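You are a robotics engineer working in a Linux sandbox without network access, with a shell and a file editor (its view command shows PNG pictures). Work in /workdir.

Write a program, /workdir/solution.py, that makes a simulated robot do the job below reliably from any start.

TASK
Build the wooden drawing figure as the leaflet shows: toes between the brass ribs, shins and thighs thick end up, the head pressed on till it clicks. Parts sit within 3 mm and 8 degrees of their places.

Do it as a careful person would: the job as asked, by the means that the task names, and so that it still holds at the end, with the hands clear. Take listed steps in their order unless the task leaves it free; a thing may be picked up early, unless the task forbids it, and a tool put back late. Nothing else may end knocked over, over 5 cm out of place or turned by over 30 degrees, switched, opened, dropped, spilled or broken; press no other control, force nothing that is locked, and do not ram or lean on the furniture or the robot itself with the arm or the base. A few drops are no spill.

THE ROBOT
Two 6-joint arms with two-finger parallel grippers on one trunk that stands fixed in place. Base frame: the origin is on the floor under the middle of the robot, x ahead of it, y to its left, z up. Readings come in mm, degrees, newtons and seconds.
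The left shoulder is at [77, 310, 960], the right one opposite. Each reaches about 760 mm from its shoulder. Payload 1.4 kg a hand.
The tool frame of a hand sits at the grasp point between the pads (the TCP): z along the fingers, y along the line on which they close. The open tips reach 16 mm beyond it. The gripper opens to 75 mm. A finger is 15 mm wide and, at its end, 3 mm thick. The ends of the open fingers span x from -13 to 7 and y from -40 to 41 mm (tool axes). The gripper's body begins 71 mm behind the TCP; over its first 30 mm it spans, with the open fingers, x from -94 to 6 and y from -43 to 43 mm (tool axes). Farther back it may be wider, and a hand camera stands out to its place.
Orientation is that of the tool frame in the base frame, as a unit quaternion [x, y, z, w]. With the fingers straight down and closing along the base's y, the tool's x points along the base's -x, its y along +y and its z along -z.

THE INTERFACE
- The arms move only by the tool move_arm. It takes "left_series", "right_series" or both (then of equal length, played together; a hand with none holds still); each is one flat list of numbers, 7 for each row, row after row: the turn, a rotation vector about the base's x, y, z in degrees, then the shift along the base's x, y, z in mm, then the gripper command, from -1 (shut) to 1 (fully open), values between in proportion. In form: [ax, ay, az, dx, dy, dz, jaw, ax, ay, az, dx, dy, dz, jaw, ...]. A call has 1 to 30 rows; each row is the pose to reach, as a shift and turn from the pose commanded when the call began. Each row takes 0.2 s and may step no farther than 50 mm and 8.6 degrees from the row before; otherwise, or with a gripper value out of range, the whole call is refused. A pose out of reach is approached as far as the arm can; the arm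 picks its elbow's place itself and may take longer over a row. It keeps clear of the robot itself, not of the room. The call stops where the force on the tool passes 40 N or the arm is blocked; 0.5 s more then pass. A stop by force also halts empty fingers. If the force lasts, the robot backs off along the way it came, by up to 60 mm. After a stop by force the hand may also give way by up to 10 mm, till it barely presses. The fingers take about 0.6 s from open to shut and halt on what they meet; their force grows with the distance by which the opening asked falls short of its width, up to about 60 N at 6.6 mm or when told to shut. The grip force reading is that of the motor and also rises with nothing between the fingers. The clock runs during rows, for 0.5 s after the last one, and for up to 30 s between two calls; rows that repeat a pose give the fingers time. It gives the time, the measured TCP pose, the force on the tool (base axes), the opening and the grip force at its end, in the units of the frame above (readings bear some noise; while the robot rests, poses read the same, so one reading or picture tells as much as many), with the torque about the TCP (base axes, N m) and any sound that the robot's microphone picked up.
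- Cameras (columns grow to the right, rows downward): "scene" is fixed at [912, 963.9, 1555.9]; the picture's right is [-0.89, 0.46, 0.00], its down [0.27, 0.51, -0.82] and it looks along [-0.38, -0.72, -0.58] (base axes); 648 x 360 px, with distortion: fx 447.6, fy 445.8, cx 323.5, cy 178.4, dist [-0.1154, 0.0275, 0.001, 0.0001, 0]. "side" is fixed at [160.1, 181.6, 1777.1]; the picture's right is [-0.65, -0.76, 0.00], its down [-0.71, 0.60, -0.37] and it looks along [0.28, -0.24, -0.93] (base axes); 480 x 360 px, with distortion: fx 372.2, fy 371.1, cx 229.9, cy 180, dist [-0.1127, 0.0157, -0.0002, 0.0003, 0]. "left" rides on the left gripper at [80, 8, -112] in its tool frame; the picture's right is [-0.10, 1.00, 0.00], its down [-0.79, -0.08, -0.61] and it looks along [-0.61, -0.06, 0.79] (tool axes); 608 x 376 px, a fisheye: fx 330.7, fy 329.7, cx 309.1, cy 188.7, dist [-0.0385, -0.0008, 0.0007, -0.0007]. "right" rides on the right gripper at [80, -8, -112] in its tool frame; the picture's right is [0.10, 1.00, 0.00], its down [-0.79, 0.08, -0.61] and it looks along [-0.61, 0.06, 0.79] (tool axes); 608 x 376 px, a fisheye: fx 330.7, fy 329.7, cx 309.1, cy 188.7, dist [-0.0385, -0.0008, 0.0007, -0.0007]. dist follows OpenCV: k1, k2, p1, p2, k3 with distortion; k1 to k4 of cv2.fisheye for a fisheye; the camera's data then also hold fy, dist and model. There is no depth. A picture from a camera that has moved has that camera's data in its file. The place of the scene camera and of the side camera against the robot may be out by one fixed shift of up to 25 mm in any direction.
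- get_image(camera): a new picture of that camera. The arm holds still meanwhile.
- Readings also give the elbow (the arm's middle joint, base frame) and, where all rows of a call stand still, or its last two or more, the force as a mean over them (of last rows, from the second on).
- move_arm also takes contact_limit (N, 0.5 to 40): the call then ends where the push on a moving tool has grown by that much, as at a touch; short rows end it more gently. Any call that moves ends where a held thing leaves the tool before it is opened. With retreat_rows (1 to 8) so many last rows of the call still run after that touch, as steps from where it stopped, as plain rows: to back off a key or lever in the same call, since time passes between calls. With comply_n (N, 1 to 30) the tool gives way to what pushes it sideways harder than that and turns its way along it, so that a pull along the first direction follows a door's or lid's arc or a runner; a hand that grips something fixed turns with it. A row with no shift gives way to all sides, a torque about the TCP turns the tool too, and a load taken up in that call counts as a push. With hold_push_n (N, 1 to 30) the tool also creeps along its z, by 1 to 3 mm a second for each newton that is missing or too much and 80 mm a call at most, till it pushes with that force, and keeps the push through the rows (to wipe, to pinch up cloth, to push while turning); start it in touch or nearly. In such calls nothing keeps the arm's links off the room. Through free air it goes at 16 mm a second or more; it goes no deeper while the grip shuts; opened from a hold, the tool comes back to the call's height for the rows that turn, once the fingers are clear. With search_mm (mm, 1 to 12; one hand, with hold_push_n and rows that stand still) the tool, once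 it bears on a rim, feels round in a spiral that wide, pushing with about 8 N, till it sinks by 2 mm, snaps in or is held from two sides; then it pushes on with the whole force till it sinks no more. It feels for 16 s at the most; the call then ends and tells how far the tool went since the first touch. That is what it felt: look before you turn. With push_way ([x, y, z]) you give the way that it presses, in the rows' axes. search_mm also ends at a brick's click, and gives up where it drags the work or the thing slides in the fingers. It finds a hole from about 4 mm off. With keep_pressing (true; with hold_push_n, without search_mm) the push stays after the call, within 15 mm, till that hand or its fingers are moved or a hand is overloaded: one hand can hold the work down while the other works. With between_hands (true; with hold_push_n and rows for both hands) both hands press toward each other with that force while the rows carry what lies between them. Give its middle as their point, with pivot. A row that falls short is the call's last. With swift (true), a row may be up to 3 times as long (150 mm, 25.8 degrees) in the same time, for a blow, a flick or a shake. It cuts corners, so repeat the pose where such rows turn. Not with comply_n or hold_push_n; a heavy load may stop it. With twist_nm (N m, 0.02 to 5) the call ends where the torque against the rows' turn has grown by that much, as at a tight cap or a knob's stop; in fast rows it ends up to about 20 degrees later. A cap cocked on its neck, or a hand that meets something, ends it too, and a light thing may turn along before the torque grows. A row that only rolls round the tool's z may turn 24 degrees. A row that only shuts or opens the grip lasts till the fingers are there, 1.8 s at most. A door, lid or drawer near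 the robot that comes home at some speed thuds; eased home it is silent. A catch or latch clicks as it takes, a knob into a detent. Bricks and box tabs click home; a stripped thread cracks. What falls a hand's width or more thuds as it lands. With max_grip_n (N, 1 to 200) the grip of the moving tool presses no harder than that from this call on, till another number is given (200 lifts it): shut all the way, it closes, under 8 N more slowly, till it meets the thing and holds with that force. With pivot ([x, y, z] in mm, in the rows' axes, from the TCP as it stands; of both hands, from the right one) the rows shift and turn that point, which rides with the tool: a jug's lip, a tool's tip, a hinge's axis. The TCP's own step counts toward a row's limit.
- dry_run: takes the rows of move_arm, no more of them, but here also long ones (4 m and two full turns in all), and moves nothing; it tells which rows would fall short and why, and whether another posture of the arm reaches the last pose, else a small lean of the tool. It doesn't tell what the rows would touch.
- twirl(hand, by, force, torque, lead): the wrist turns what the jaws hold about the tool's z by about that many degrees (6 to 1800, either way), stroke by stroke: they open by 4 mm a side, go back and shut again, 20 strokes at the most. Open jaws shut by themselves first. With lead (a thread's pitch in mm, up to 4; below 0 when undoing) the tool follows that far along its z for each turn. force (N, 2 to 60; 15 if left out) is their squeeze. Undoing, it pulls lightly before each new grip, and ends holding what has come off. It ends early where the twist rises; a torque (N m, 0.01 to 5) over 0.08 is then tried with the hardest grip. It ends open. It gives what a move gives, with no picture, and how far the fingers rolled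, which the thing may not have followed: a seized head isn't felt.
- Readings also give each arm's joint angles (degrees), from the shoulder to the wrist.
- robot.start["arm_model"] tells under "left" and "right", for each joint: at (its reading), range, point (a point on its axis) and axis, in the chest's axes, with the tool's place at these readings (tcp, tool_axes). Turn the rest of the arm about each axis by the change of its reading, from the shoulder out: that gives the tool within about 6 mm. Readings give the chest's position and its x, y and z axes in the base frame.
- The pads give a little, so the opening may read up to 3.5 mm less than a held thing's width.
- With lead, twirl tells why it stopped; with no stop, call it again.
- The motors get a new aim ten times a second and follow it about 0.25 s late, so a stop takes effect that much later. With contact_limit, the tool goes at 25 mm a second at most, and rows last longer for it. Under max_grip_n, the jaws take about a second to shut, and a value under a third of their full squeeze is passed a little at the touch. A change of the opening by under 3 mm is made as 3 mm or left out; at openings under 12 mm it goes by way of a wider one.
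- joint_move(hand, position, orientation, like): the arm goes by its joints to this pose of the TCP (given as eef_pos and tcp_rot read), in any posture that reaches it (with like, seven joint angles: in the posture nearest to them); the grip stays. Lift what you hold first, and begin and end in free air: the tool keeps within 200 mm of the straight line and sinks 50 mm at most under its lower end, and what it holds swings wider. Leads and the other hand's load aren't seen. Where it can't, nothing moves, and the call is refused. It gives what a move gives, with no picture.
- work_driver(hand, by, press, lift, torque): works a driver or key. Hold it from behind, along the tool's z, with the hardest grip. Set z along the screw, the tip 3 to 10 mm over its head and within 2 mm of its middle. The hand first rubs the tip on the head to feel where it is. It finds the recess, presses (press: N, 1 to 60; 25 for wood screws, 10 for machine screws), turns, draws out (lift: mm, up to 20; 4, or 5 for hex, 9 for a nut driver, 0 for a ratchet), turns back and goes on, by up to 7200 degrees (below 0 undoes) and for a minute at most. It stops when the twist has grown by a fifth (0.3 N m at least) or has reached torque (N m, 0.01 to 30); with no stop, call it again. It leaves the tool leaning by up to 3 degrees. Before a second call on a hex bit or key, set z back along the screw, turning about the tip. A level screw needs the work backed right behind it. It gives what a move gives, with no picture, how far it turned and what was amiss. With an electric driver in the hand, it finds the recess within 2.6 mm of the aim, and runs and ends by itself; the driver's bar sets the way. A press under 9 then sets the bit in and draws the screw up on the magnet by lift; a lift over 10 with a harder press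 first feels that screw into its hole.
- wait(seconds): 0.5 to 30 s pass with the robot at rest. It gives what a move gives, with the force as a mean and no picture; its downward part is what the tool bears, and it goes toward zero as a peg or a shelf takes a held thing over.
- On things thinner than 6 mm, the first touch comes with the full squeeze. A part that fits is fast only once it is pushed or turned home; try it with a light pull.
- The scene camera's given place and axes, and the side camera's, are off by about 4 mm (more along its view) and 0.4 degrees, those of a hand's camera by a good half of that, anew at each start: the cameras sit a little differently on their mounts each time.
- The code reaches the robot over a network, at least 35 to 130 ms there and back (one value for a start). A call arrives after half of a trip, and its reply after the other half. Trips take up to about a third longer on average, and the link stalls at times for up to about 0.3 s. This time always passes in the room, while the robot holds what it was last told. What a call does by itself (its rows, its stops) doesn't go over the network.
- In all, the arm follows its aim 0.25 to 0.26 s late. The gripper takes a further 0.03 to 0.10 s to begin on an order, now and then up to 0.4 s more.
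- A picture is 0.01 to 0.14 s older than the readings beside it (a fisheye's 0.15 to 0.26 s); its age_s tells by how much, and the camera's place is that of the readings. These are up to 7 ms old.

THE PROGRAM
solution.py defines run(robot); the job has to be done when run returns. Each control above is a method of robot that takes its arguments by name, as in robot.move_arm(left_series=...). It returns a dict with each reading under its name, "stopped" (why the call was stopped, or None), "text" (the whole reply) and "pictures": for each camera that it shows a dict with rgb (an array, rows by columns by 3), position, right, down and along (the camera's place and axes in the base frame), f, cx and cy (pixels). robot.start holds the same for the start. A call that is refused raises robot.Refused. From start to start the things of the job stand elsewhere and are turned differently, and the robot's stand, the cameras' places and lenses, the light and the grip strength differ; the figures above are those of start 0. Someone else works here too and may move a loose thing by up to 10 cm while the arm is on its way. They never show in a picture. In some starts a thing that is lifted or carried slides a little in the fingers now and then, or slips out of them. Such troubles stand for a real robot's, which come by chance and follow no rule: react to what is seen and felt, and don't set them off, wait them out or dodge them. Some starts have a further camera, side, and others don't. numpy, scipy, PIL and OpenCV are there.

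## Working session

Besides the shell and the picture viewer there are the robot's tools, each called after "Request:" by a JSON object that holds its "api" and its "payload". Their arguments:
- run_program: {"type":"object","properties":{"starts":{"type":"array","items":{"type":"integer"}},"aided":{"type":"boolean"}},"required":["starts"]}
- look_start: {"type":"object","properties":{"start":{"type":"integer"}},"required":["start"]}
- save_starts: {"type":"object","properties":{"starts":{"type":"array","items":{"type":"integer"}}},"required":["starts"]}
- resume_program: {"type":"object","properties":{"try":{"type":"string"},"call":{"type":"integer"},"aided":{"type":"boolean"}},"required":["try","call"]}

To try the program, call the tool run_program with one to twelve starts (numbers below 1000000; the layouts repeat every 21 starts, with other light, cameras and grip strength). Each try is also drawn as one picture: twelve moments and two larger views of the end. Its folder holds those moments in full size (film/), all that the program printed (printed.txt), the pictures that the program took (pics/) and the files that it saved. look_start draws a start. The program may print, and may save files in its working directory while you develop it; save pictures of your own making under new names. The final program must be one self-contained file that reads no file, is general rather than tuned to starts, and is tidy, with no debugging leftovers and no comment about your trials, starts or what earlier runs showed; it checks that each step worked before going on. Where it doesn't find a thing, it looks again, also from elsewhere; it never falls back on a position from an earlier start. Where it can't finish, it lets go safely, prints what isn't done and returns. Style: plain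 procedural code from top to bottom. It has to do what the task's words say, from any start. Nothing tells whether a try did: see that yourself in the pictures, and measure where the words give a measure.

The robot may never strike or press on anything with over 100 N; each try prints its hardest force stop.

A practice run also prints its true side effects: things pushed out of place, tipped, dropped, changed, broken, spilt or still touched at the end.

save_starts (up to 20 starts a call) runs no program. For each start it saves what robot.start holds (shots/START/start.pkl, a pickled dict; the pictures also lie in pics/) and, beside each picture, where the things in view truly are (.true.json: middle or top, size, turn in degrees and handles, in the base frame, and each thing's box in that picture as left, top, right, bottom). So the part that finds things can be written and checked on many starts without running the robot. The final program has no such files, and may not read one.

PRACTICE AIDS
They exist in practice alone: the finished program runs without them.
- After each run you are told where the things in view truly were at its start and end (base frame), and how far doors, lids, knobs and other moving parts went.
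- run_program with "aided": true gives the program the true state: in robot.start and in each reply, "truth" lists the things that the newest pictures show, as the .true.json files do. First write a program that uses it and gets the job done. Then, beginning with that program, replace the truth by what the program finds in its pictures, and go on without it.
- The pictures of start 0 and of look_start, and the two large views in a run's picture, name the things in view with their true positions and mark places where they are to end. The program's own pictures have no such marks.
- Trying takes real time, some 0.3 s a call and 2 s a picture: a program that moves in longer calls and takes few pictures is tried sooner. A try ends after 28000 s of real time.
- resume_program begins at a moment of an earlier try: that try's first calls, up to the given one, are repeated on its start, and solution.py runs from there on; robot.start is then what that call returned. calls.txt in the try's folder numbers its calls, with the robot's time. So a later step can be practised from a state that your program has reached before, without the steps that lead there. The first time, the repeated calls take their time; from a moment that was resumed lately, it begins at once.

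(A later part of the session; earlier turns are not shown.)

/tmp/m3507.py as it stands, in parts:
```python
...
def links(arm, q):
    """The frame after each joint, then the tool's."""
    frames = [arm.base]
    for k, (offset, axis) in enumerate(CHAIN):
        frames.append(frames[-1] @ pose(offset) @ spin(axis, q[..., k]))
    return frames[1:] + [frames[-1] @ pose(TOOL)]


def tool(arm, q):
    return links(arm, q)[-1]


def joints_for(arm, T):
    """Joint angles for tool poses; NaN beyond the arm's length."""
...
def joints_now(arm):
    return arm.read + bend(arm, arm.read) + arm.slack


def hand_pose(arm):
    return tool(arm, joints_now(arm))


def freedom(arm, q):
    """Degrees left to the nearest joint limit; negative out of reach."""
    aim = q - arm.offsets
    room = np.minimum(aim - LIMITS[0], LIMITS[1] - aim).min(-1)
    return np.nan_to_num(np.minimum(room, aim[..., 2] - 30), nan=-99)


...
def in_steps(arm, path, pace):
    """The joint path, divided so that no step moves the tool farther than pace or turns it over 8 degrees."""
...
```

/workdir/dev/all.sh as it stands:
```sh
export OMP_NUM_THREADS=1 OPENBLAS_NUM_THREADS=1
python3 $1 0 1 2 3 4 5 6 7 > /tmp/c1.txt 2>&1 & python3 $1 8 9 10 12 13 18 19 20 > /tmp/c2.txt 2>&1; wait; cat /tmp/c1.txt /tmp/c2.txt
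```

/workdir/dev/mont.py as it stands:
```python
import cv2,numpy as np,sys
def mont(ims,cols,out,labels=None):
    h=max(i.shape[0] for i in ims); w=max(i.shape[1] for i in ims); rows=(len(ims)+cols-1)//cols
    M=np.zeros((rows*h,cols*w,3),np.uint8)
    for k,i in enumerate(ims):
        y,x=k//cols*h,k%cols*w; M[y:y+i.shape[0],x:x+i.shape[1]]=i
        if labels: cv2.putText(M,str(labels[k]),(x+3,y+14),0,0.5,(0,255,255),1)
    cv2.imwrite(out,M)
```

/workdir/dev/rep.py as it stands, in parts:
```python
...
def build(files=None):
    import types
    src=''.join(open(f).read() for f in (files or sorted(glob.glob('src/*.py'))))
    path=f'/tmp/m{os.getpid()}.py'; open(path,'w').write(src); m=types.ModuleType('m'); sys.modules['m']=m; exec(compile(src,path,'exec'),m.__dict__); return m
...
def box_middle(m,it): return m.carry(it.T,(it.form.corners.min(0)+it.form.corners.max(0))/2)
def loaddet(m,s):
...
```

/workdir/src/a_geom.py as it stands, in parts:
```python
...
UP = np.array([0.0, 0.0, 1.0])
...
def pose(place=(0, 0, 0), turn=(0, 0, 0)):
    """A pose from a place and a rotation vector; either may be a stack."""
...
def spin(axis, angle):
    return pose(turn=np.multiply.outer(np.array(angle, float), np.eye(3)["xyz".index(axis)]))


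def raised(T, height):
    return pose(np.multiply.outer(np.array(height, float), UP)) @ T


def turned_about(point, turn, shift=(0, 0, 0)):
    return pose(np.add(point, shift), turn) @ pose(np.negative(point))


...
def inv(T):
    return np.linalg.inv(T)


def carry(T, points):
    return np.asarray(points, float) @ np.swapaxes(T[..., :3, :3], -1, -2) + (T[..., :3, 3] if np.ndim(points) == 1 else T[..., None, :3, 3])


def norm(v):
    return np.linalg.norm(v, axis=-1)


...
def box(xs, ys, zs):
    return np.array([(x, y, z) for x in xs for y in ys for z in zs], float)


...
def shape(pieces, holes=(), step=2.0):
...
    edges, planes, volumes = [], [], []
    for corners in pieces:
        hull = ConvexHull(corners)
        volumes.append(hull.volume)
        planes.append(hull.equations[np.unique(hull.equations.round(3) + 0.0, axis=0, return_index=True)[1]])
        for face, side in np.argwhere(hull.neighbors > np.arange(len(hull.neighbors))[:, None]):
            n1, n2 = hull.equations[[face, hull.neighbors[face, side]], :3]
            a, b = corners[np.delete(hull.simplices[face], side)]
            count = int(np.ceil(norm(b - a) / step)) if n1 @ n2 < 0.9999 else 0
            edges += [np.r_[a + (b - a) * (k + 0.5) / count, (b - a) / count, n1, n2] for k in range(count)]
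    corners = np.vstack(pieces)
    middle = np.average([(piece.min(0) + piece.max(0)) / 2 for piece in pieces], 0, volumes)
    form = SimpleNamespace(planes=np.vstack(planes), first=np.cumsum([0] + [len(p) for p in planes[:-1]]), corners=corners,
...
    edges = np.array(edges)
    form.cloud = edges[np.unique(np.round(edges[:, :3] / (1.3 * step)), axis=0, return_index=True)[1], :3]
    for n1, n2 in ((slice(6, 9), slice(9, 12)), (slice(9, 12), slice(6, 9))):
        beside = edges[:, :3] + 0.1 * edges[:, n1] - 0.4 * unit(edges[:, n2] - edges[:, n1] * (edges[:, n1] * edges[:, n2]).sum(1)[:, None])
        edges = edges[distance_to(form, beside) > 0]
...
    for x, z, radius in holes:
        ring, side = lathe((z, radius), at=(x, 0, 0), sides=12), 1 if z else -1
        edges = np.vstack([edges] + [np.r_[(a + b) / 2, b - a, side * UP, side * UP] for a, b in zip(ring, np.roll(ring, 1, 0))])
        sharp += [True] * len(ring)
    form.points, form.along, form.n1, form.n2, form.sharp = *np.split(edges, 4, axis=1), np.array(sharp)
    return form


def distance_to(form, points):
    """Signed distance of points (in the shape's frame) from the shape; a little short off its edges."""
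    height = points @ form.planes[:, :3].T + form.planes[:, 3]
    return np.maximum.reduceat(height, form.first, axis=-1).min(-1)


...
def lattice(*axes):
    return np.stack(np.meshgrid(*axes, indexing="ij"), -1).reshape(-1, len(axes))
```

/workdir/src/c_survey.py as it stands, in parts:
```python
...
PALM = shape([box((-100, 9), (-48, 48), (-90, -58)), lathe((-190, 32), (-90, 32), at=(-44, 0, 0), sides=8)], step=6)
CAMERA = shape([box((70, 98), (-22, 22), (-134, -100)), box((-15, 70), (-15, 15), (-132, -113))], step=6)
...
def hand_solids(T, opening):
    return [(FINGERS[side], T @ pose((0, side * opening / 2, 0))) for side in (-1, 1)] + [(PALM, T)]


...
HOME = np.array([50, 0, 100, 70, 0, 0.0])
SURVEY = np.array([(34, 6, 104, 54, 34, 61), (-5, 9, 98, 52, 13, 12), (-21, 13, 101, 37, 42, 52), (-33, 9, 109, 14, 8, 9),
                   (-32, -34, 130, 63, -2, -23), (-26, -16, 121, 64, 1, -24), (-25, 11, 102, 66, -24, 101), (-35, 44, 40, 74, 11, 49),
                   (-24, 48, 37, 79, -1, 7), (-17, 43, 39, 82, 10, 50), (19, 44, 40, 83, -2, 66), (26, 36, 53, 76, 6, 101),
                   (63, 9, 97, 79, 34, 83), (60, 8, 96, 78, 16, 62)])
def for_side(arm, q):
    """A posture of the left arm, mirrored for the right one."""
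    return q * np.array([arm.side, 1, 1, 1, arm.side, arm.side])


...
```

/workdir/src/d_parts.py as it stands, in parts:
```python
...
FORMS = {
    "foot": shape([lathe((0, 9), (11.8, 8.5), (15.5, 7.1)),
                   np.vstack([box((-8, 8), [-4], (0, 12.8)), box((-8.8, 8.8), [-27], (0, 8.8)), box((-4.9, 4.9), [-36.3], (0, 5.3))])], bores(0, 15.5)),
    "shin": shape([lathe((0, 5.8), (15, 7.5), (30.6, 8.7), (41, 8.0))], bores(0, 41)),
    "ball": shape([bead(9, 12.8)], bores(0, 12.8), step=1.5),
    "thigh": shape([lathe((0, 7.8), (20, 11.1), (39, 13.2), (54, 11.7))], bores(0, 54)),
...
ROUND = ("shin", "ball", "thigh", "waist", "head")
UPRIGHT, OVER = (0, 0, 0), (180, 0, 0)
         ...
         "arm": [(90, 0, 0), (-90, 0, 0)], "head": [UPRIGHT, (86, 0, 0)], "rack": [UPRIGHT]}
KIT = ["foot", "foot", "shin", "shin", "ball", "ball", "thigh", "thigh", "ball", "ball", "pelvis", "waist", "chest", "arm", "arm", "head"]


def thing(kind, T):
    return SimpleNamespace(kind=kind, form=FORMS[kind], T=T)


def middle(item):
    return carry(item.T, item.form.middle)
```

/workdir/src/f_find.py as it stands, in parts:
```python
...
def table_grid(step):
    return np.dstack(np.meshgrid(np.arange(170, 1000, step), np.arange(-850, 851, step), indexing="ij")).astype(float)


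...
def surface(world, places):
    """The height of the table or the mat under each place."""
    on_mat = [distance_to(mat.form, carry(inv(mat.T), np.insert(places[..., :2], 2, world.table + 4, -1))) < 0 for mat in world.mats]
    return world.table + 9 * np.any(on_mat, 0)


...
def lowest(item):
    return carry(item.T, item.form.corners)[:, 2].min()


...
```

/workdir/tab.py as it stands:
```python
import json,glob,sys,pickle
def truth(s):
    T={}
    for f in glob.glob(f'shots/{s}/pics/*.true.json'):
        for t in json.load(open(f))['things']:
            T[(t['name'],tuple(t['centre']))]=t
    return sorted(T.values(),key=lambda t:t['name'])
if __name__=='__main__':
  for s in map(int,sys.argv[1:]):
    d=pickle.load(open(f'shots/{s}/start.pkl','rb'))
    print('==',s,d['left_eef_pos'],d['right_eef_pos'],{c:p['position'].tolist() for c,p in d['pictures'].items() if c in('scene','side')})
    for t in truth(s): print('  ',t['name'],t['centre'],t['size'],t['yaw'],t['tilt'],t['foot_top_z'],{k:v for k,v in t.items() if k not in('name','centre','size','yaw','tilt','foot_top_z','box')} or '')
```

```bash
cd /workdir && cat > src/g_plan.py <<'E'


# ---------------------------------------------------------------- keeping clear of things

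FOREARM = shape([box((-95, -25), (-38, 38), (-35, 275)), box((-40, 38), (-42, 42), (-40, 40))], step=10)
WRIST = shape([box((-75, 35), (-38, 38), (-32, 106))], step=10)
TRUNK = SimpleNamespace(form=shape([box((-60, 125), (-400, 400), (600, 915))], step=25), T=np.eye(4))
MAT_EDGE = shape([box((-127, 127), (-112, 112), (-20, 9))], step=6)


def body(arm, q, opening):
    """The arm's solids at these joint angles, the fingers first."""
    frames = links(arm, q)
    return hand_solids(frames[6], opening) + [(CAMERA, frames[6]), (WRIST, frames[3]), (FOREARM, frames[2])]


def as_things(solids):
    return [SimpleNamespace(form=form, T=T) for form, T in solids]


def arm_things(arm):
    return as_things(body(arm, joints_now(arm), arm.opening) + ([(arm.held.form, hand_pose(arm) @ arm.held.grip)] if arm.held else []))


def standing(world, but=None):
    return [item for item in world.leaflets + world.fixed + [world.stand] + world.built + world.loose if item is not but]


def gaps(solids, obstacles, far=20.0):
    """For each posture in a stack: the least distance between the solids and the obstacles, up to far."""
    least = np.full(len(solids[0][1]), far)
    middles, radii = np.array([middle(other) for other in obstacles]), np.array([other.form.radius for other in obstacles])
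    for form, T in solids:
        near = distance_to(form, carry(inv(T), middles)) - radii < least[:, None]
        for k in np.flatnonzero(near.any(0)):
            rows = np.flatnonzero(near[:, k])
            relative = inv(obstacles[k].T) @ T[rows]
            for a, b, M in ((form, obstacles[k].form, relative), (obstacles[k].form, form, inv(relative))):
                points = carry(M, a.cloud)
                close = np.nonzero(np.maximum(b.bounds[0] - points, points - b.bounds[1]).max(-1) < least[rows, None])
                np.minimum.at(least, rows[close[0]], distance_to(b, points[close]))
    return least


def ground_gaps(world, solids):
    lows = [(form.corners @ T[:, 2, :3].T + T[:, 2, 3]).min(0) - world.table for form, T in solids]
    return np.minimum(np.min(lows, 0), gaps(solids, as_things([(MAT_EDGE, mat.T) for mat in world.mats])))


def room(world, arm, q, opening, obstacles):
    """The arm's clearance in each posture. Its fingertips may go nearer to the table than the rest."""
    solids = body(arm, q, opening)
    return np.min([gaps(solids, obstacles + [TRUNK]), ground_gaps(world, solids[:2]) + 2.5, ground_gaps(world, solids[2:]) - 1.5], 0)


def travel_room(world, arm, q):
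    other = arm_things(world.arms[arm is world.arms[0]])
    least = np.minimum(room(world, arm, q, arm.opening, standing(world)), gaps(body(arm, q, arm.opening), other, 45.0) - 25)
    if arm.held:
        load = [(arm.held.form, tool(arm, q) @ arm.held.grip)]
        least = np.min([least, gaps(load, standing(world) + other + [TRUNK]), ground_gaps(world, load)], 0)
    return least


def route(world, arm, goal):
    """The shortest way through a few joint postures that keeps clear of everything, or None."""
    ends, dice = np.array([joints_now(arm), goal]), np.random.default_rng(0)
    hands, end_room = tool(arm, ends), travel_room(world, arm, ends)
    backed = [raised(hands, up) @ pose((0, 0, -back)) for up, back in ((30, 0), (70, 0), (130, 0), (0, 40), (30, 70), (80, 60), (0, 110))]
    spread = np.vstack([joints_for(arm, np.vstack(backed)), for_side(arm, SURVEY), [for_side(arm, HOME)],
                        np.repeat(ends, 25, 0) + dice.normal((0, -15, 0, 0, 0, 0), (15, 12, 15, 20, 15, 25), (50, 6))])
    spread = spread[freedom(arm, spread) > 2]
    nodes = np.vstack([ends, spread[travel_room(world, arm, spread) > 8]])
    costs, checked = norm((nodes[:, None] - nodes) * (8, 7, 6, 4, 3, 2)) + 30, set()
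    for _ in range(150):
        lengths, before = sparse.csgraph.dijkstra(costs, indices=1, return_predecessors=True)
        if not np.isfinite(lengths[0]):
            break
        way = [0]
        while way[-1] != 1:
            way.append(before[way[-1]])
        leg = next((leg for leg in zip(way, way[1:]) if leg not in checked), None)
        if leg is None:
            return nodes[way[1:]]
        steps = in_steps(arm, nodes[list(leg)], 8)
        from_ends = norm(tool(arm, steps)[:, None, :3, 3] - hands[:, :3, 3])
        checked.add(leg)
        if (travel_room(world, arm, steps) < np.minimum((end_room - 2 + 0.1 * from_ends).min(1), 15)).any():
            costs[leg], costs[leg[::-1]] = np.inf, np.inf
    return None


# ---------------------------------------------------------------- choosing grips

def grips_at(place, headings, width, cost=0.0):
    """Hand poses in a part's frame that close on a place: from all round the line of closing, deep in the jaws or at their tips."""
    return [SimpleNamespace(T=pose(place) @ spin("z", heading) @ spin("y", 180 - pitch) @ pose((-x, 0, -z)), width=width, cost=cost + shallow)
            for heading in headings for pitch in np.arange(-180, 180, 6) for x, z, shallow in ((-1.5, 5, 0), (0, 10, 0.3), (1.2, 12.5, 1))]


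GRIPS = {"foot": grips_at((0, -4, 7.5), (90, 270), 18) + grips_at((0, -13.6, 5), (0, 180), 45, 3),
         "shin": grips_at((0, 0, 30.6), [0], 17.4), "ball": grips_at((0, 0, 6.4), [0], 18), "thigh": grips_at((0, 0, 39), [0], 26.4),
         "pelvis": grips_at((0, 0, 12), [0], 29.4) + grips_at((0, 0, 55), (0, 90), 4.8, 0.5), "waist": grips_at((0, 0, 8), [0], 26),
         "chest": grips_at((0, 0, 31), [0], 32.4) + grips_at((0, 0, 54), (45, 90, 135), 12.2, 3),
         "arm": grips_at((15.5, 0, 0), (0, 180), 16.8) + grips_at((0, 0, 7.3), (-50, -25, 0, 25, 50, 130, 155, 180, 205, 230), 21.6, 1),
         "head": grips_at((0, 0, 20), [0], 26.8)}
ALL_ROUND = spin("z", np.arange(0, 360, 15))
SAME = {"foot": spin("z", [0]), "arm": spin("z", [0]), "pelvis": spin("z", [0, 180]), "chest": spin("z", [0, 180]), "shin": ALL_ROUND, "thigh": ALL_ROUND, "head": ALL_ROUND,
        **{kind: np.vstack([ALL_ROUND, turned_about(FORMS[kind].middle, OVER) @ ALL_ROUND]) for kind in ("ball", "waist")}}
ROD = shape([box((-2, 2), (-2, 2), (0, 160))], step=4)
HOVER, RISE, SLACK = 14, 40, 12


def column(arm, T, top, bottom=0):
    """Joint angles for a straight way down from top to bottom mm above a hand pose, and these heights."""
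    heights = np.linspace(top, bottom, int(abs(top - bottom) / 4) + 2)
    return joints_for(arm, raised(T, heights)), heights


@cache
def grip_costs(kind):
    """For each grip: its cost, infinite where the hand would hit the part, and how far a rod can pass through before it meets the hand."""
    grips, rods = GRIPS[kind], np.arange(0, 161, 4)
    costs, lengths = np.zeros(len(grips)), np.zeros(len(grips))
    for k, grip in enumerate(grips):
        solids = [(form, T[None]) for form, T in hand_solids(grip.T, grip.width + SLACK) + [(CAMERA, grip.T)]]
        costs[k] = grip.cost if gaps(solids, [thing(kind, np.eye(4))], 3.0)[0] >= 3 else np.inf
        lengths[k] = rods[np.r_[np.min([distance_to(form, carry(inv(T[0]), rods[:-1, None] * UP)) for form, T in solids], 0) < 4, True].argmax()]
    return costs, lengths


def free_spots(world, item):
    """Roomy places on the table, well inside what is known to be table, where a part could be set down."""
    known = np.vstack([carry(mat.T, mat.form.corners)[:, :2] for mat in world.mats] + [place[None, :2] for place in world.vacated])
    fence, grid = ConvexHull(known).equations, table_grid(15).reshape(-1, 2)
    grid = grid[(grid @ fence[:, :2].T + fence[:, 2]).max(1) < -5]
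    levels = surface(world, grid[:, None] + lattice((-1, 0, 1), (-1, 0, 1)) * (12 + min(item.form.radius, 35)))
    grid = np.c_[grid, levels[:, 4]][np.ptp(levels, axis=1) == 0]
    space = np.min([distance_to(other.form, carry(inv(other.T), grid + 8 * UP)) for other in standing(world, item)], 0)
    grid, scores, spots = grid[space > 40], (np.minimum(space, 110) - 0.1 * np.abs(grid[:, 1]) - 0.1 * grid[:, 0])[space > 40], []
    while len(spots) < 8 and len(grid):
        spots.append(grid[scores.argmax()])
        grid, scores = grid[norm(grid - spots[-1]) > 80], scores[norm(grid - spots[-1]) > 80]
    return spots


def rest_poses(world, item):
    turns = spin("z", [0] if item.kind in ROUND else np.arange(0, 360 / len(SAME[item.kind]), 20))
    return [pose(spot) @ turn @ pose(-item.form.middle * (1, 1, 0)) for spot in free_spots(world, item) for turn in turns if item.kind != "arm"]


def try_hold(world, arm, item, grip, hand, top, threading):
    """Checks the hand's way down to a hold. Gives its cost and how far above the hold the hand has to stop."""
    q, heights = column(arm, hand, top)
    usable = np.minimum.accumulate(freedom(arm, q)) > 3
    if not usable[0]:
        return np.inf, top
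    obstacles = standing(world, item) + [thing(item.kind, hand @ inv(grip.T))]
    space = np.minimum.accumulate(room(world, arm, q[usable], grip.width + SLACK, obstacles))
    reached = np.count_nonzero(space > 2.4)
    if reached < len(q) and (not threading or heights[max(reached - 1, 0)] > top - HOVER - 30):
        return np.inf, top
    costs = 6 / np.minimum(space[:reached], 6) - 1 + 0.03 * heights[:reached]
    allowed = np.flatnonzero((heights[:reached] == 0) | threading & (heights[:reached] <= top - HOVER - 30))
    best = allowed[costs[allowed].argmin()]
    return costs[best], heights[best]


def plan_move(world, item, seat, lift, detours):
    """The cheapest way to get a part to its seat, with so many stops on the table. Gives the first carry: arm, grip, both hand poses, and the
    height above the second at which to let go; or None."""
    grips, (grip_cost, passes), same = GRIPS[item.kind], grip_costs(item.kind), SAME[item.kind]
    places = np.array([item.T, seat] + (rest_poses(world, item) if detours else []))
    tops = np.r_[RISE, lift + HOVER, np.full(len(places) - 2, RISE)]
    hands = places[:, None, None] @ same[None, None] @ np.array([grip.T for grip in grips])[None, :, None]
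    guess = np.zeros(hands.shape[:3])
    guess[1] = 0.03 * np.maximum(lift - passes, 0)[:, None]
    costs = np.full((2,) + guess.shape, np.inf)
    sane = np.isfinite(grip_cost)[None, :, None] & (hands[..., 2, 2] < 0.3)
    sane[[0, *range(2, len(places))]] &= (np.min([(carry(T, form.corners)[..., 2]).min(-1) for form, T in [(PALM, hands[[0, *range(2, len(places))]]), (CAMERA, hands[[0, *range(2, len(places))]])]], 0) > world.table + 4)
    for a, arm in enumerate(world.arms):
        top = np.broadcast_to(tops[:, None, None], sane.shape)[sane]
        free = np.minimum(freedom(arm, joints_for(arm, raised(hands[sane], top))), freedom(arm, joints_for(arm, raised(hands[sane], top - RISE))))
        costs[a][sane] = np.where(free > 3, 8 / np.maximum(free, 3), np.inf)
    costs, tried = costs + guess, {}
    for _ in range(600):
        holds = costs.min(-1) + grip_cost / 2
        onward, legs = np.where(np.arange(len(places)) == 1, 0, np.inf), []
        for _ in range(detours + 1):
            ahead = holds + onward[:, None]
            total = (holds + ahead.min(1)[:, None]).transpose(1, 0, 2).reshape(len(places), -1)
            legs.insert(0, (total.argmin(1), ahead.argmin(1)))
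            onward = total.min(1)
            first, onward[:2] = onward[0], np.inf
        if not np.isfinite(first):
            return None
        here, chain = 0, []
        for choice, target in legs:
            a, g = divmod(choice[here], len(grips))
            chain += [(a, place, g, costs[a, place, g].argmin()) for place in (here, target[a, g])]
            here = target[a, g]
        key = next((key for key in chain if key not in tried), None)
        if key is None:
            return SimpleNamespace(arm=world.arms[chain[0][0]], grip=grips[chain[0][2]], start=hands[chain[0][1:]], end=hands[chain[1][1:]],
                                   stop=tried[chain[1]], cost=first, tries=len(tried))
        extra, tried[key] = try_hold(world, world.arms[key[0]], item, grips[key[2]], hands[key[1:]], tops[key[1]], key[1] == 1)
        costs[key] += max(0.7 * extra - guess[key[1:]], 0)
    return None
E
python3 - <<'E'
s=open('/workdir/src/a_geom.py').read()
s=s.replace("pieces=pieces, holes=holes,","bounds=(corners.min(0), corners.max(0)), pieces=pieces, holes=holes,")
open('/workdir/src/a_geom.py','w').write(s)
s=open('/workdir/src/d_parts.py').read()
s=s.replace('''KIT = ["foot", "foot", "shin", "shin", "ball", "ball", "thigh", "thigh", "ball", "ball", "pelvis", "waist", "chest", "arm", "arm", "head"]
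''','''# The leaflet's steps: the part, what it goes on, its seat there, and the height of the rod or pin above that seat.
STEPS = ([(kind, "stand", pose((x, 0, z)), 175 - z) for kind, z in (("foot", 17.5), ("shin", 33), ("ball", 74), ("thigh", 86.8), ("ball", 140.8)) for x in (-18, 18)]
         + [("pelvis", "stand", pose((0, 0, 153.6)), 21.4), ("waist", "pelvis", pose((0, 0, 27.6)), 74.4), ("chest", "pelvis", pose((0, 0, 43.6)), 58.4)]
         + [("arm", "chest", spin("z", yaw) @ pose((41, 0, 29.7)), 17.1) for yaw in (0, 180)] + [("head", "chest", pose((0, 0, 58)), 10)])
KIT = [step[0] for step in STEPS]
''')
open('/workdir/src/d_parts.py','w').write(s)
E
cat >> dev/rep.py <<'E'
def offline_world(m,s):
    arms,views,w,C,TT=loaddet(m,s); w.arms=arms; w.built=[]; w.loose=[]; w.fixed=[]; w.vacated=[]
    for k in sorted(set(m.KIT)-{'arm'}): w.loose+=[c for c in C if c.kind==k][:m.KIT.count(k)]
    rack=[c for c in C if c.kind=='rack'][0]; w.fixed=[m.thing('holder',rack.T)]; w.loose+=[m.thing('arm',rack.T@T) for T in m.ON_RACK]
    for it in w.loose:
        x=min(TT,key=lambda x:m.norm(x.c-box_middle(m,it)))
        if x.kind==it.kind and x.tilt in(0,180): it.T=x.T; it.T[2,3]=m.surface(w,it.T[:2,3]) if it.kind!='foot' else it.T[2,3]
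        elif it.kind!='arm': it.T=m.raised(it.T,max(0,w.table-m.lowest(it)))
    for a in arms: a.read=m.for_side(a,m.HOME); a.held=None
    return w,views
E
cat > dev/plan1.py <<'E'
from rep import *
m=build()
def pitch(T): return np.degrees(np.arctan2(-T[2,0],-T[2,2]))
for s in map(int,sys.argv[1:]):
    w,views=offline_world(m,s); line=''; t0=time.time()
    for kind,base,rel,lift in m.STEPS:
        B=w.stand if base=='stand' else [b for b in w.built if b.kind==base][0]; seat=B.T@rel
        it=[x for x in w.loose if x.kind==kind][0]; t=time.time()
        for d in range(3):
            p=m.plan_move(w,it,seat,lift,d)
            if p: break
        line+=f' {kind}'+(f'{"+"*d}:{p.arm.name[0]} {pitch(p.start):.0f}'+(f'>{pitch(p.end):.0f}' if abs(pitch(p.end)-pitch(p.start))>5 else '')+(f' f{p.stop:.0f}' if p.stop else '')+f' c{p.cost:.0f}'+(f' w{p.grip.width:.0f}' if kind in('foot','pelvis','chest','arm') else '') if p else ':FAIL')+(f' t{time.time()-t:.0f}' if time.time()-t>5 else '')+' |'
        w.loose=[x for x in w.loose if x is not it]; w.vacated.append(it.T[:3,3]); w.built.append(m.thing(kind,seat))
    print(s,line,'%.0fs'%(time.time()-t0),flush=True)
E
timeout 550 sh dev/all.sh dev/plan1.py
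```

```text
0  foot:r -12 f112 c6 w18 | foot:l 22>48 f56 c7 w45 | shin:r 60 c1 | shin:l 60 c1 | ball:r 48 f12 c3 | ball:r 48 c2 | thigh:r 60 c0 | thigh:l 54 c0 | ball:r 30 f4 c3 | ball:l 41>-66 f4 c2 | pelvis:r 30 c1 w5 | waist:r 36 c2 | chest:r 48 c0 w32 | arm:r 40 c3 w22 | arm:r 33 c4 w22 | head:r 4>90 c1 | 19s
1  foot+:l 0 c5 w18 | foot:l 31>54 f48 c6 w45 | shin:l 60 c1 | shin:r 60 c1 | ball:FAIL t16 | ball:FAIL t13 | thigh:r 60 c0 | thigh:l 54 c0 | ball:FAIL t16 | ball:FAIL | pelvis:r 42 c1 w5 | waist:FAIL t8 | chest:r 48 c1 w32 | arm:l 64 c2 w17 | arm:r 38 c2 w17 | head:FAIL t10 | 71s
2  foot+:l 36 c4 w18 | foot:r 48 f96 c4 w18 | shin:r 60 c1 | shin:l 60 c1 | ball:r 48 f40 c3 | ball:r 48 c2 | thigh:r 54 c0 | thigh:l 54 c0 | ball:l 48 f4 c3 | ball:l 48 c3 | pelvis:r 48 c1 w29 | waist:r 48 c2 | chest:r 48 c0 w32 | arm:r 34 c2 w17 | arm:r 44 c2 w17 | head:r -23>66 c1 | 11s
3  foot:l 30 f80 c8 w45 | foot+:l 6 c4 w18 t5 | shin:r 60 c1 | shin:l -42 f12 c2 | ball:l 42 f8 c2 | ball:FAIL t13 | thigh:l 54 c0 | thigh:l 60 c0 | ball:FAIL t15 | ball:FAIL t13 | pelvis:r 30 c1 w5 | waist:r 48 c2 t5 | chest:l 60 c1 w32 | arm:r 44 c2 w17 | arm:r 46 c2 w17 | head:r 11>96 c1 | 61s
4  foot:r 24 f104 c4 w18 | foot+:r -4 c6 w18 | shin:l 60 c1 | shin:l 60 c1 | ball:FAIL t18 | ball:FAIL t15 | thigh:l 54 c0 | thigh:r 54 c0 | ball:FAIL t17 | ball:l -13>66 f4 c2 | pelvis:r 48 c1 w5 | waist:FAIL t17 | chest:r 48 c0 w32 | arm:r 34 c1 w17 | arm:r 38 c1 w17 | head:r 43 c0 | 75s
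5  foot:r 48 f84 c3 w18 | foot:r 48 f88 c4 w18 | shin:r 60 c0 | shin:l 60 c1 | ball:l 48 c2 | ball:l 48 f36 c3 | thigh:r 60 c0 | thigh:r 60 c1 | ball:l 42 f4 c3 | ball:FAIL t13 | pelvis:r 54 c1 w5 | waist:r 48 c2 | chest:FAIL | arm:r 58 c3 w22 | arm:r 39 c4 w22 | head:r 52 c0 | 21s
6  foot+:l 0 c5 w18 | foot:r 48 f88 c4 w18 | shin:r 60 c1 | shin:r 54 f16 c1 | ball:l 48 c2 | ball:r 48 c2 | thigh:r 48 c0 | thigh:l 54 c0 | ball:l 42 f4 c3 | ball:l 48 f4 c3 | pelvis:l 48 c1 w29 | waist:FAIL t24 | chest+:r 0 c1 w32 | arm:FAIL | arm:FAIL | head:r 0>84 c1 | 34s
7  foot+:l 6 c5 w18 | foot+:l 36 c6 w18 | shin:r 60 c1 | shin:l 60 c1 | ball:l 48 c2 | ball:r 48 c2 | thigh:l 54 c0 | thigh:l 60 c0 | ball:FAIL t17 | ball:l 42 f4 c3 | pelvis:r 48 c1 w5 | waist:l 48 c2 | chest:l 60 c1 w32 | arm:FAIL | arm:FAIL | head:r 52 c0 | 28s
8  foot:r 30 f104 c4 w18 | foot+:l 11 c5 w18 | shin:r 60 c1 | shin:l 60 c1 | ball:FAIL t16 | ball:FAIL t21 | thigh:r 54 c0 | thigh:r 54 c0 | ball:l 42 f4 c3 | ball:FAIL t19 | pelvis:r 48 c1 w29 | waist:r 48 c1 t5 | chest:FAIL | arm:r 33 c4 w22 | arm:r 58 c4 w22 | head:r 26>-60 c1 | 71s
9  foot+:l 18 c5 w18 | foot:r -18 f28 c8 w45 | shin:r 60 c1 | shin:r 54 f16 c1 | ball:FAIL t15 | ball:l 48 f36 c3 | thigh:r 54 c0 | thigh:r 54 c0 | ball:r 42 f4 c3 | ball:l 48 f4 c3 | pelvis:r 42 c1 w5 | waist:r 48 c2 | chest:FAIL | arm:r 46 c3 w22 | arm:r 32 c4 w22 | head:r 15>-72 c3 | 33s
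10  foot:l 42 f100 c4 w18 | foot:FAIL t13 | shin:r 60 c1 | shin:l 60 c1 | ball:r 48 c2 | ball:r 48 c3 | thigh:r 60 c0 | thigh:l 54 c0 | ball:l 42 f4 c3 | ball:l 42 f4 c3 | pelvis:l 60 c1 w5 | waist:r -1>78 f4 c1 | chest:r 54 c1 w32 | arm:FAIL | arm:FAIL | head:FAIL t6 | 30s
12  foot:l 48 f96 c4 w18 | foot:l 42 f100 c4 w18 | shin:r 60 c1 | shin:l 60 c1 | ball:l -30 c2 | ball:l 42 f8 c2 | thigh:l 54 c0 | thigh:l 54 c0 | ball:FAIL t15 | ball:l -2>78 f4 c1 | pelvis+:r 43>-54 c3 w5 | waist:r 48 c1 | chest:r 54 c0 w32 | arm:FAIL | arm:FAIL | head:r 51 c0 | 29s
13  foot:l 36 f92 c4 w18 | foot+:l 0 c5 w18 | shin:l 60 c1 | shin:l 60 c1 | ball:l 48 c2 | ball:r 48 c2 | thigh:l 54 c0 | thigh:l 60 f35 c1 | ball:l 42 f4 c3 | ball:l 48 f4 c2 | pelvis:l 54 c1 w5 | waist:r 21>55 c2 | chest:FAIL | arm:r 70 c2 w22 | arm:l 64 c3 w22 | head:FAIL | 16s
18  foot:l 48 f108 c4 w18 | foot:l 42 f92 c4 w18 | shin:l 54 f16 c1 | shin:l 60 c1 | ball:l 48 c2 | ball:FAIL t15 | thigh:l 48 c0 | thigh:l 54 c0 | ball:FAIL t18 | ball:l 42 f4 c3 | pelvis:l 36 c1 w5 | waist:FAIL t11 | chest:FAIL | arm:l 63 c4 w22 | arm:r 76 c1 w17 | head:FAIL | 55s
19  foot:l -12 f116 c5 w18 | foot+:l 0 c5 w18 | shin:l -42 c1 | shin:l -42 f12 c1 | ball:l 48 c2 | ball:FAIL t10 | thigh:l 42 c0 | thigh:l 54 c0 | ball:FAIL t12 | ball:FAIL | pelvis+:l 54 c1 w5 | waist:r 48 c2 | chest:l 54 c0 w32 | arm:FAIL | arm:FAIL | head:FAIL | 32s
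20  foot:l -12>84 f80 c6 w45 | foot:l 48>60 f12 c2 w18 | shin:r 60 c1 | shin:l 60 c1 | ball:FAIL t16 | ball:FAIL t15 | thigh:l 42 c0 | thigh:l 54 c0 | ball:r 42 f4 c3 | ball:l 30 f4 c3 | pelvis:l 60 c1 w5 | waist:r 48 c2 | chest+:r 36 c1 w32 | arm:FAIL | arm:FAIL | head:FAIL t7 | 47s
```

```bash
cd /workdir; ls; wc -l src/*.py dev/*.py; cat src/a_geom.py
```

```text
dev
pics
runs
shots
solution.py
src
start0
tab.py
tab2.py
   239 src/a_geom.py
   143 src/b_arm.py
   167 src/c_survey.py
    55 src/d_parts.py
   112 src/e_fit.py
   159 src/f_find.py
   208 src/g_plan.py
    18 dev/acc.py
    81 dev/ba.py
    59 dev/ba2.py
    53 dev/ba3.py
    30 dev/base.py
    10 dev/cal.py
    21 dev/cam.py
    21 dev/det1.py
    66 dev/dims.py
    12 dev/dims2.py
    11 dev/dims3.py
    11 dev/expl.py
    19 dev/fing.py
    38 dev/fing2.py
    39 dev/fing3.py
    61 dev/geo.py
    22 dev/geo2.py
    26 dev/geo2b.py
    23 dev/geo3.py
    27 dev/kin.py
     8 dev/mont.py
    45 dev/pick_survey.py
    14 dev/plan1.py
    77 dev/rep.py
    18 dev/t1.py
    12 dev/t2.py
    24 dev/t3.py
    12 dev/t4.py
    25 dev/t_servo.py
    23 dev/tap.py
  1989 total
from functools import cache
from types import SimpleNamespace

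import cv2
import numpy as np
from scipy import ndimage, sparse
from scipy.spatial import ConvexHull
from scipy.spatial.transform import Rotation


# ---------------------------------------------------------------- poses (4 x 4, mm and degrees)

UP = np.array([0.0, 0.0, 1.0])


def unit(v):
    return v / (np.linalg.norm(v, axis=-1, keepdims=True) + 1e-12)


def pose(place=(0, 0, 0), turn=(0, 0, 0)):
    """A pose from a place and a rotation vector; either may be a stack."""
    place, turn = np.broadcast_arrays(np.array(place, float), np.array(turn, float))
    T = np.zeros(place.shape[:-1] + (4, 4))
    T[..., :3, :3] = Rotation.from_rotvec(turn.reshape(-1, 3), degrees=True).as_matrix().reshape(T[..., :3, :3].shape)
    T[..., :3, 3] = place
    T[..., 3, 3] = 1
    return T


def spin(axis, angle):
    return pose(turn=np.multiply.outer(np.array(angle, float), np.eye(3)["xyz".index(axis)]))


def raised(T, height):
    return pose(np.multiply.outer(np.array(height, float), UP)) @ T


def turned_about(point, turn, shift=(0, 0, 0)):
    return pose(np.add(point, shift), turn) @ pose(np.negative(point))


def turn_of(T):
    return Rotation.from_matrix(T[..., :3, :3]).as_rotvec(degrees=True)


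def heading_of(T):
    return np.degrees(np.arctan2(T[..., 1, 0], T[..., 0, 0]))


def angle(a, b):
    return np.degrees(np.arccos(np.clip((unit(a) * unit(b)).sum(-1), -1, 1)))


def inv(T):
    return np.linalg.inv(T)


def carry(T, points):
    return np.asarray(points, float) @ np.swapaxes(T[..., :3, :3], -1, -2) + (T[..., :3, 3] if np.ndim(points) == 1 else T[..., None, :3, 3])


def norm(v):
    return np.linalg.norm(v, axis=-1)


# ---------------------------------------------------------------- shapes: unions of convex pieces

def lathe(*rings, at=(0, 0, 0), sides=16):
    """Corners of a turned piece; a ring is (z, radius) or (z, radius along x, radius along y)."""
    t = np.arange(sides) * 2 * np.pi / sides
    return np.vstack([np.c_[r[1] * np.cos(t), r[-1] * np.sin(t), np.full(sides, r[0])] for r in rings]) + at


def bead(radius, height, at=(0, 0, 0)):
    return lathe(*[(z + height / 2, np.sqrt(radius ** 2 - z * z)) for z in np.linspace(-height / 2, height / 2, 7)], at=at)


def box(xs, ys, zs):
    return np.array([(x, y, z) for x in xs for y in ys for z in zs], float)


def pin(x, half, foot, top):
    return np.vstack([box((x - half, x + half), (-half, half), (foot, top - 4)), box((x - 0.8, x + 0.8), (-0.8, 0.8), [top])])


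def shape(pieces, holes=(), step=2.0):
    """The faces' planes, and samples along the edges with the normals of their two faces. A hole is (x, z, radius)."""
    edges, planes, volumes = [], [], []
    for corners in pieces:
        hull = ConvexHull(corners)
        volumes.append(hull.volume)
        planes.append(hull.equations[np.unique(hull.equations.round(3) + 0.0, axis=0, return_index=True)[1]])
        for face, side in np.argwhere(hull.neighbors > np.arange(len(hull.neighbors))[:, None]):
            n1, n2 = hull.equations[[face, hull.neighbors[face, side]], :3]
            a, b = corners[np.delete(hull.simplices[face], side)]
            count = int(np.ceil(norm(b - a) / step)) if n1 @ n2 < 0.9999 else 0
            edges += [np.r_[a + (b - a) * (k + 0.5) / count, (b - a) / count, n1, n2] for k in range(count)]
    corners = np.vstack(pieces)
    middle = np.average([(piece.min(0) + piece.max(0)) / 2 for piece in pieces], 0, volumes)
    form = SimpleNamespace(planes=np.vstack(planes), first=np.cumsum([0] + [len(p) for p in planes[:-1]]), corners=corners,
                           bounds=(corners.min(0), corners.max(0)), pieces=pieces, holes=holes, middle=middle, radius=norm(corners - middle).max())
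    edges = np.array(edges)
    form.cloud = edges[np.unique(np.round(edges[:, :3] / (1.3 * step)), axis=0, return_index=True)[1], :3]
    for n1, n2 in ((slice(6, 9), slice(9, 12)), (slice(9, 12), slice(6, 9))):
        beside = edges[:, :3] + 0.1 * edges[:, n1] - 0.4 * unit(edges[:, n2] - edges[:, n1] * (edges[:, n1] * edges[:, n2]).sum(1)[:, None])
        edges = edges[distance_to(form, beside) > 0]
    sharp = list((edges[:, 6:9] * edges[:, 9:12]).sum(1) < 0.8)
    for x, z, radius in holes:
        ring, side = lathe((z, radius), at=(x, 0, 0), sides=12), 1 if z else -1
        edges = np.vstack([edges] + [np.r_[(a + b) / 2, b - a, side * UP, side * UP] for a, b in zip(ring, np.roll(ring, 1, 0))])
        sharp += [True] * len(ring)
    form.points, form.along, form.n1, form.n2, form.sharp = *np.split(edges, 4, axis=1), np.array(sharp)
    return form


def distance_to(form, points):
    """Signed distance of points (in the shape's frame) from the shape; a little short off its edges."""
    height = points @ form.planes[:, :3].T + form.planes[:, 3]
    return np.maximum.reduceat(height, form.first, axis=-1).min(-1)


def hidden_by(form, points, eye, margin):
    """Which points (in the shape's frame) the shape, grown by margin, hides from the eye."""
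    normals, offsets = form.planes[:, :3], form.planes[:, 3] - margin
    a = points @ normals.T + offsets
    b = normals @ eye + offsets - a
    t = -a / np.where(np.abs(b) < 1e-9, 1e-9, b)
    enter = np.maximum.reduceat(np.where(b < 0, t, 0), form.first, axis=1)
    leave = np.minimum.reduceat(np.where(b < 0, 1, t), form.first, axis=1)
    return (np.maximum(enter, 0) < np.minimum(leave, 1)).any(1)


# ---------------------------------------------------------------- cameras and edge fitting

def through_lens(view, points):
    x, y, z = np.moveaxis(points, -1, 0)
    r = np.sqrt(x * x + y * y) + 1e-9
    t = np.minimum(np.arctan2(r, z), 1.5)
    (k1, k2, k3, k4), (fx, fy), (cx, cy), square = list(view.dist), view.f.tolist(), view.centre.tolist(), t * t
    s = t * (1 + square * (k1 + square * (k2 + square * (k3 + square * k4)))) / r
    return np.stack([x * s * fx + cx, y * s * fy + cy], -1)


def project(view, points):
    return through_lens(view, (points - view.T[:3, 3]) @ view.T[:3, :3])


def bearings(view, pixels):
    m = (pixels - view.centre) / view.f
    r = norm(m) + 1e-9
    t, k = r, view.dist
    for _ in range(8):
        t = r / (1 + t ** 2 * (k[0] + t ** 2 * (k[1] + t ** 2 * (k[2] + t ** 2 * k[3]))))
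    return np.concatenate([m * (np.sin(t) / r)[..., None], np.cos(t)[..., None]], -1)


def sample(image, pixels):
    count = pixels.size // 2
    padded = np.zeros((count // 512 + 1, 512, 2), np.float32)
    padded.reshape(-1, 2)[:count] = pixels.reshape(-1, 2)
    values = cv2.remap(image, padded, None, cv2.INTER_LINEAR)
    return values.reshape(padded.size // 2, -1)[:count].reshape(pixels.shape[:-1] + image.shape[2:])


def tones(rgb):
    """Log brightness and two log colour ratios, so that exposure and colour cast only add a constant."""
    logs = np.log(cv2.GaussianBlur(rgb.astype(np.float32), (0, 0), 0.7) + 25)
    return cv2.transform(logs, np.array([[0.33, 0.34, 0.33], [1.3, -1.3, 0], [0.65, 0.65, -1.3]]))


def edges_seen(form, eye):
    ray = eye - form.points
    f1, f2 = (ray * form.n1).sum(1), (ray * form.n2).sum(1)
    chosen = np.flatnonzero((f1 * f2 < 0) | form.sharp & (np.minimum(f1, f2) > 0.15 * norm(eye - form.middle)))
    return chosen[~hidden_by(form, form.points[chosen], eye, -0.25)] if len(form.first) > 1 else chosen


def outline(form, T, view, blockers=()):
    """The edge samples that a view shows: points, pixels, normals in the picture and lengths in pixels."""
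    chosen = edges_seen(form, carry(inv(T), view.T[:3, 3]))
    points = carry(T, form.points[chosen])
    pixels = project(view, points)
    along = project(view, points + form.along[chosen] @ T[:3, :3].T) - pixels
    normals = unit(along[:, ::-1] * (1, -1))
    shown = (norm(along) > 0.3) & (pixels > 4).all(1) & (pixels < np.array(view.tones.shape[1::-1]) - 5).all(1)
    for other, place, margin in blockers:
        local, other_eye = carry(inv(place), points), carry(inv(place), view.T[:3, 3])
        way = other_eye - local
        nearest = local + way * np.clip(((other.middle - local) * way).sum(1) / (way * way).sum(1), 0, 1)[:, None]
        near = shown & (norm(nearest - other.middle) < other.radius + margin)
        if near.any():
            shown[near] = ~hidden_by(other, local[near], other_eye, margin)
    return points[shown], pixels[shown], normals[shown], norm(along)[shown]


def edge_profiles(view, pixels, normals, reach):
    """Edge strength along each normal, at half-pixel steps."""
    steps = np.arange(-2 * reach - 1, 2 * reach + 2) / 2
    line = pixels[:, None] + steps[:, None] * normals[:, None]
    sideways = normals[:, None, ::-1] * (1, -1)
    colours = sum(sample(view.tones, line + k * sideways) for k in (-1, 0, 1)) / 3
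    return steps[1:-1], norm(colours[:, 2:] - colours[:, :-2])


def nearest_edges(view, pixels, normals, spread):
    """Offset along the normal, and weight, of the likeliest edge near each sample."""
    steps, strength = edge_profiles(view, pixels, normals, int(2 * spread + 1.5))
    before, here, after = strength[:, :-2], strength[:, 1:-1], strength[:, 2:]
    offsets = steps[1:-1] + 0.25 * np.clip((after - before) / np.maximum(2 * here - before - after, 1e-6), -1, 1)
    weights = ((here >= before) & (here > after)) * here ** 2 / (here ** 2 + 0.06 ** 2) * np.exp(-0.5 * (offsets / spread) ** 2)
    best = (np.arange(len(pixels)), weights.argmax(1))
    return offsets[best], weights[best]


def edge_field(shades):
    """Edges as complex numbers of twice their normal's angle, near 1 in size where they are clear."""
    slope = cv2.Sobel(shades, -1, 1, 0, scale=0.125) + 1j * cv2.Sobel(shades, -1, 0, 1, scale=0.125)
    power = cv2.dilate((np.abs(slope) ** 2).sum(2), np.ones((5, 5)))
    field = (slope ** 2).sum(2) / (power + 0.025 ** 2)
    return np.dstack([field.real, field.imag]).astype(np.float32)


def edge_match(field, pixels, normals):
    nx, ny = np.moveaxis(normals, -1, 0)
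    values = sample(field, pixels)
    return values[..., 0] * (nx * nx - ny * ny) + values[..., 1] * 2 * nx * ny


def pixel_rates(view, points, normals):
    """Pixels along each normal for a millimetre of shift along x, y and z."""
    return ((project(view, points + 0.01 * np.eye(3)[:, None]) - project(view, points)) * normals).sum(-1).T / 0.01


def blurred(image, sigma):
    return cv2.GaussianBlur(image, (0, 0), sigma)


def lattice(*axes):
    return np.stack(np.meshgrid(*axes, indexing="ij"), -1).reshape(-1, len(axes))
```

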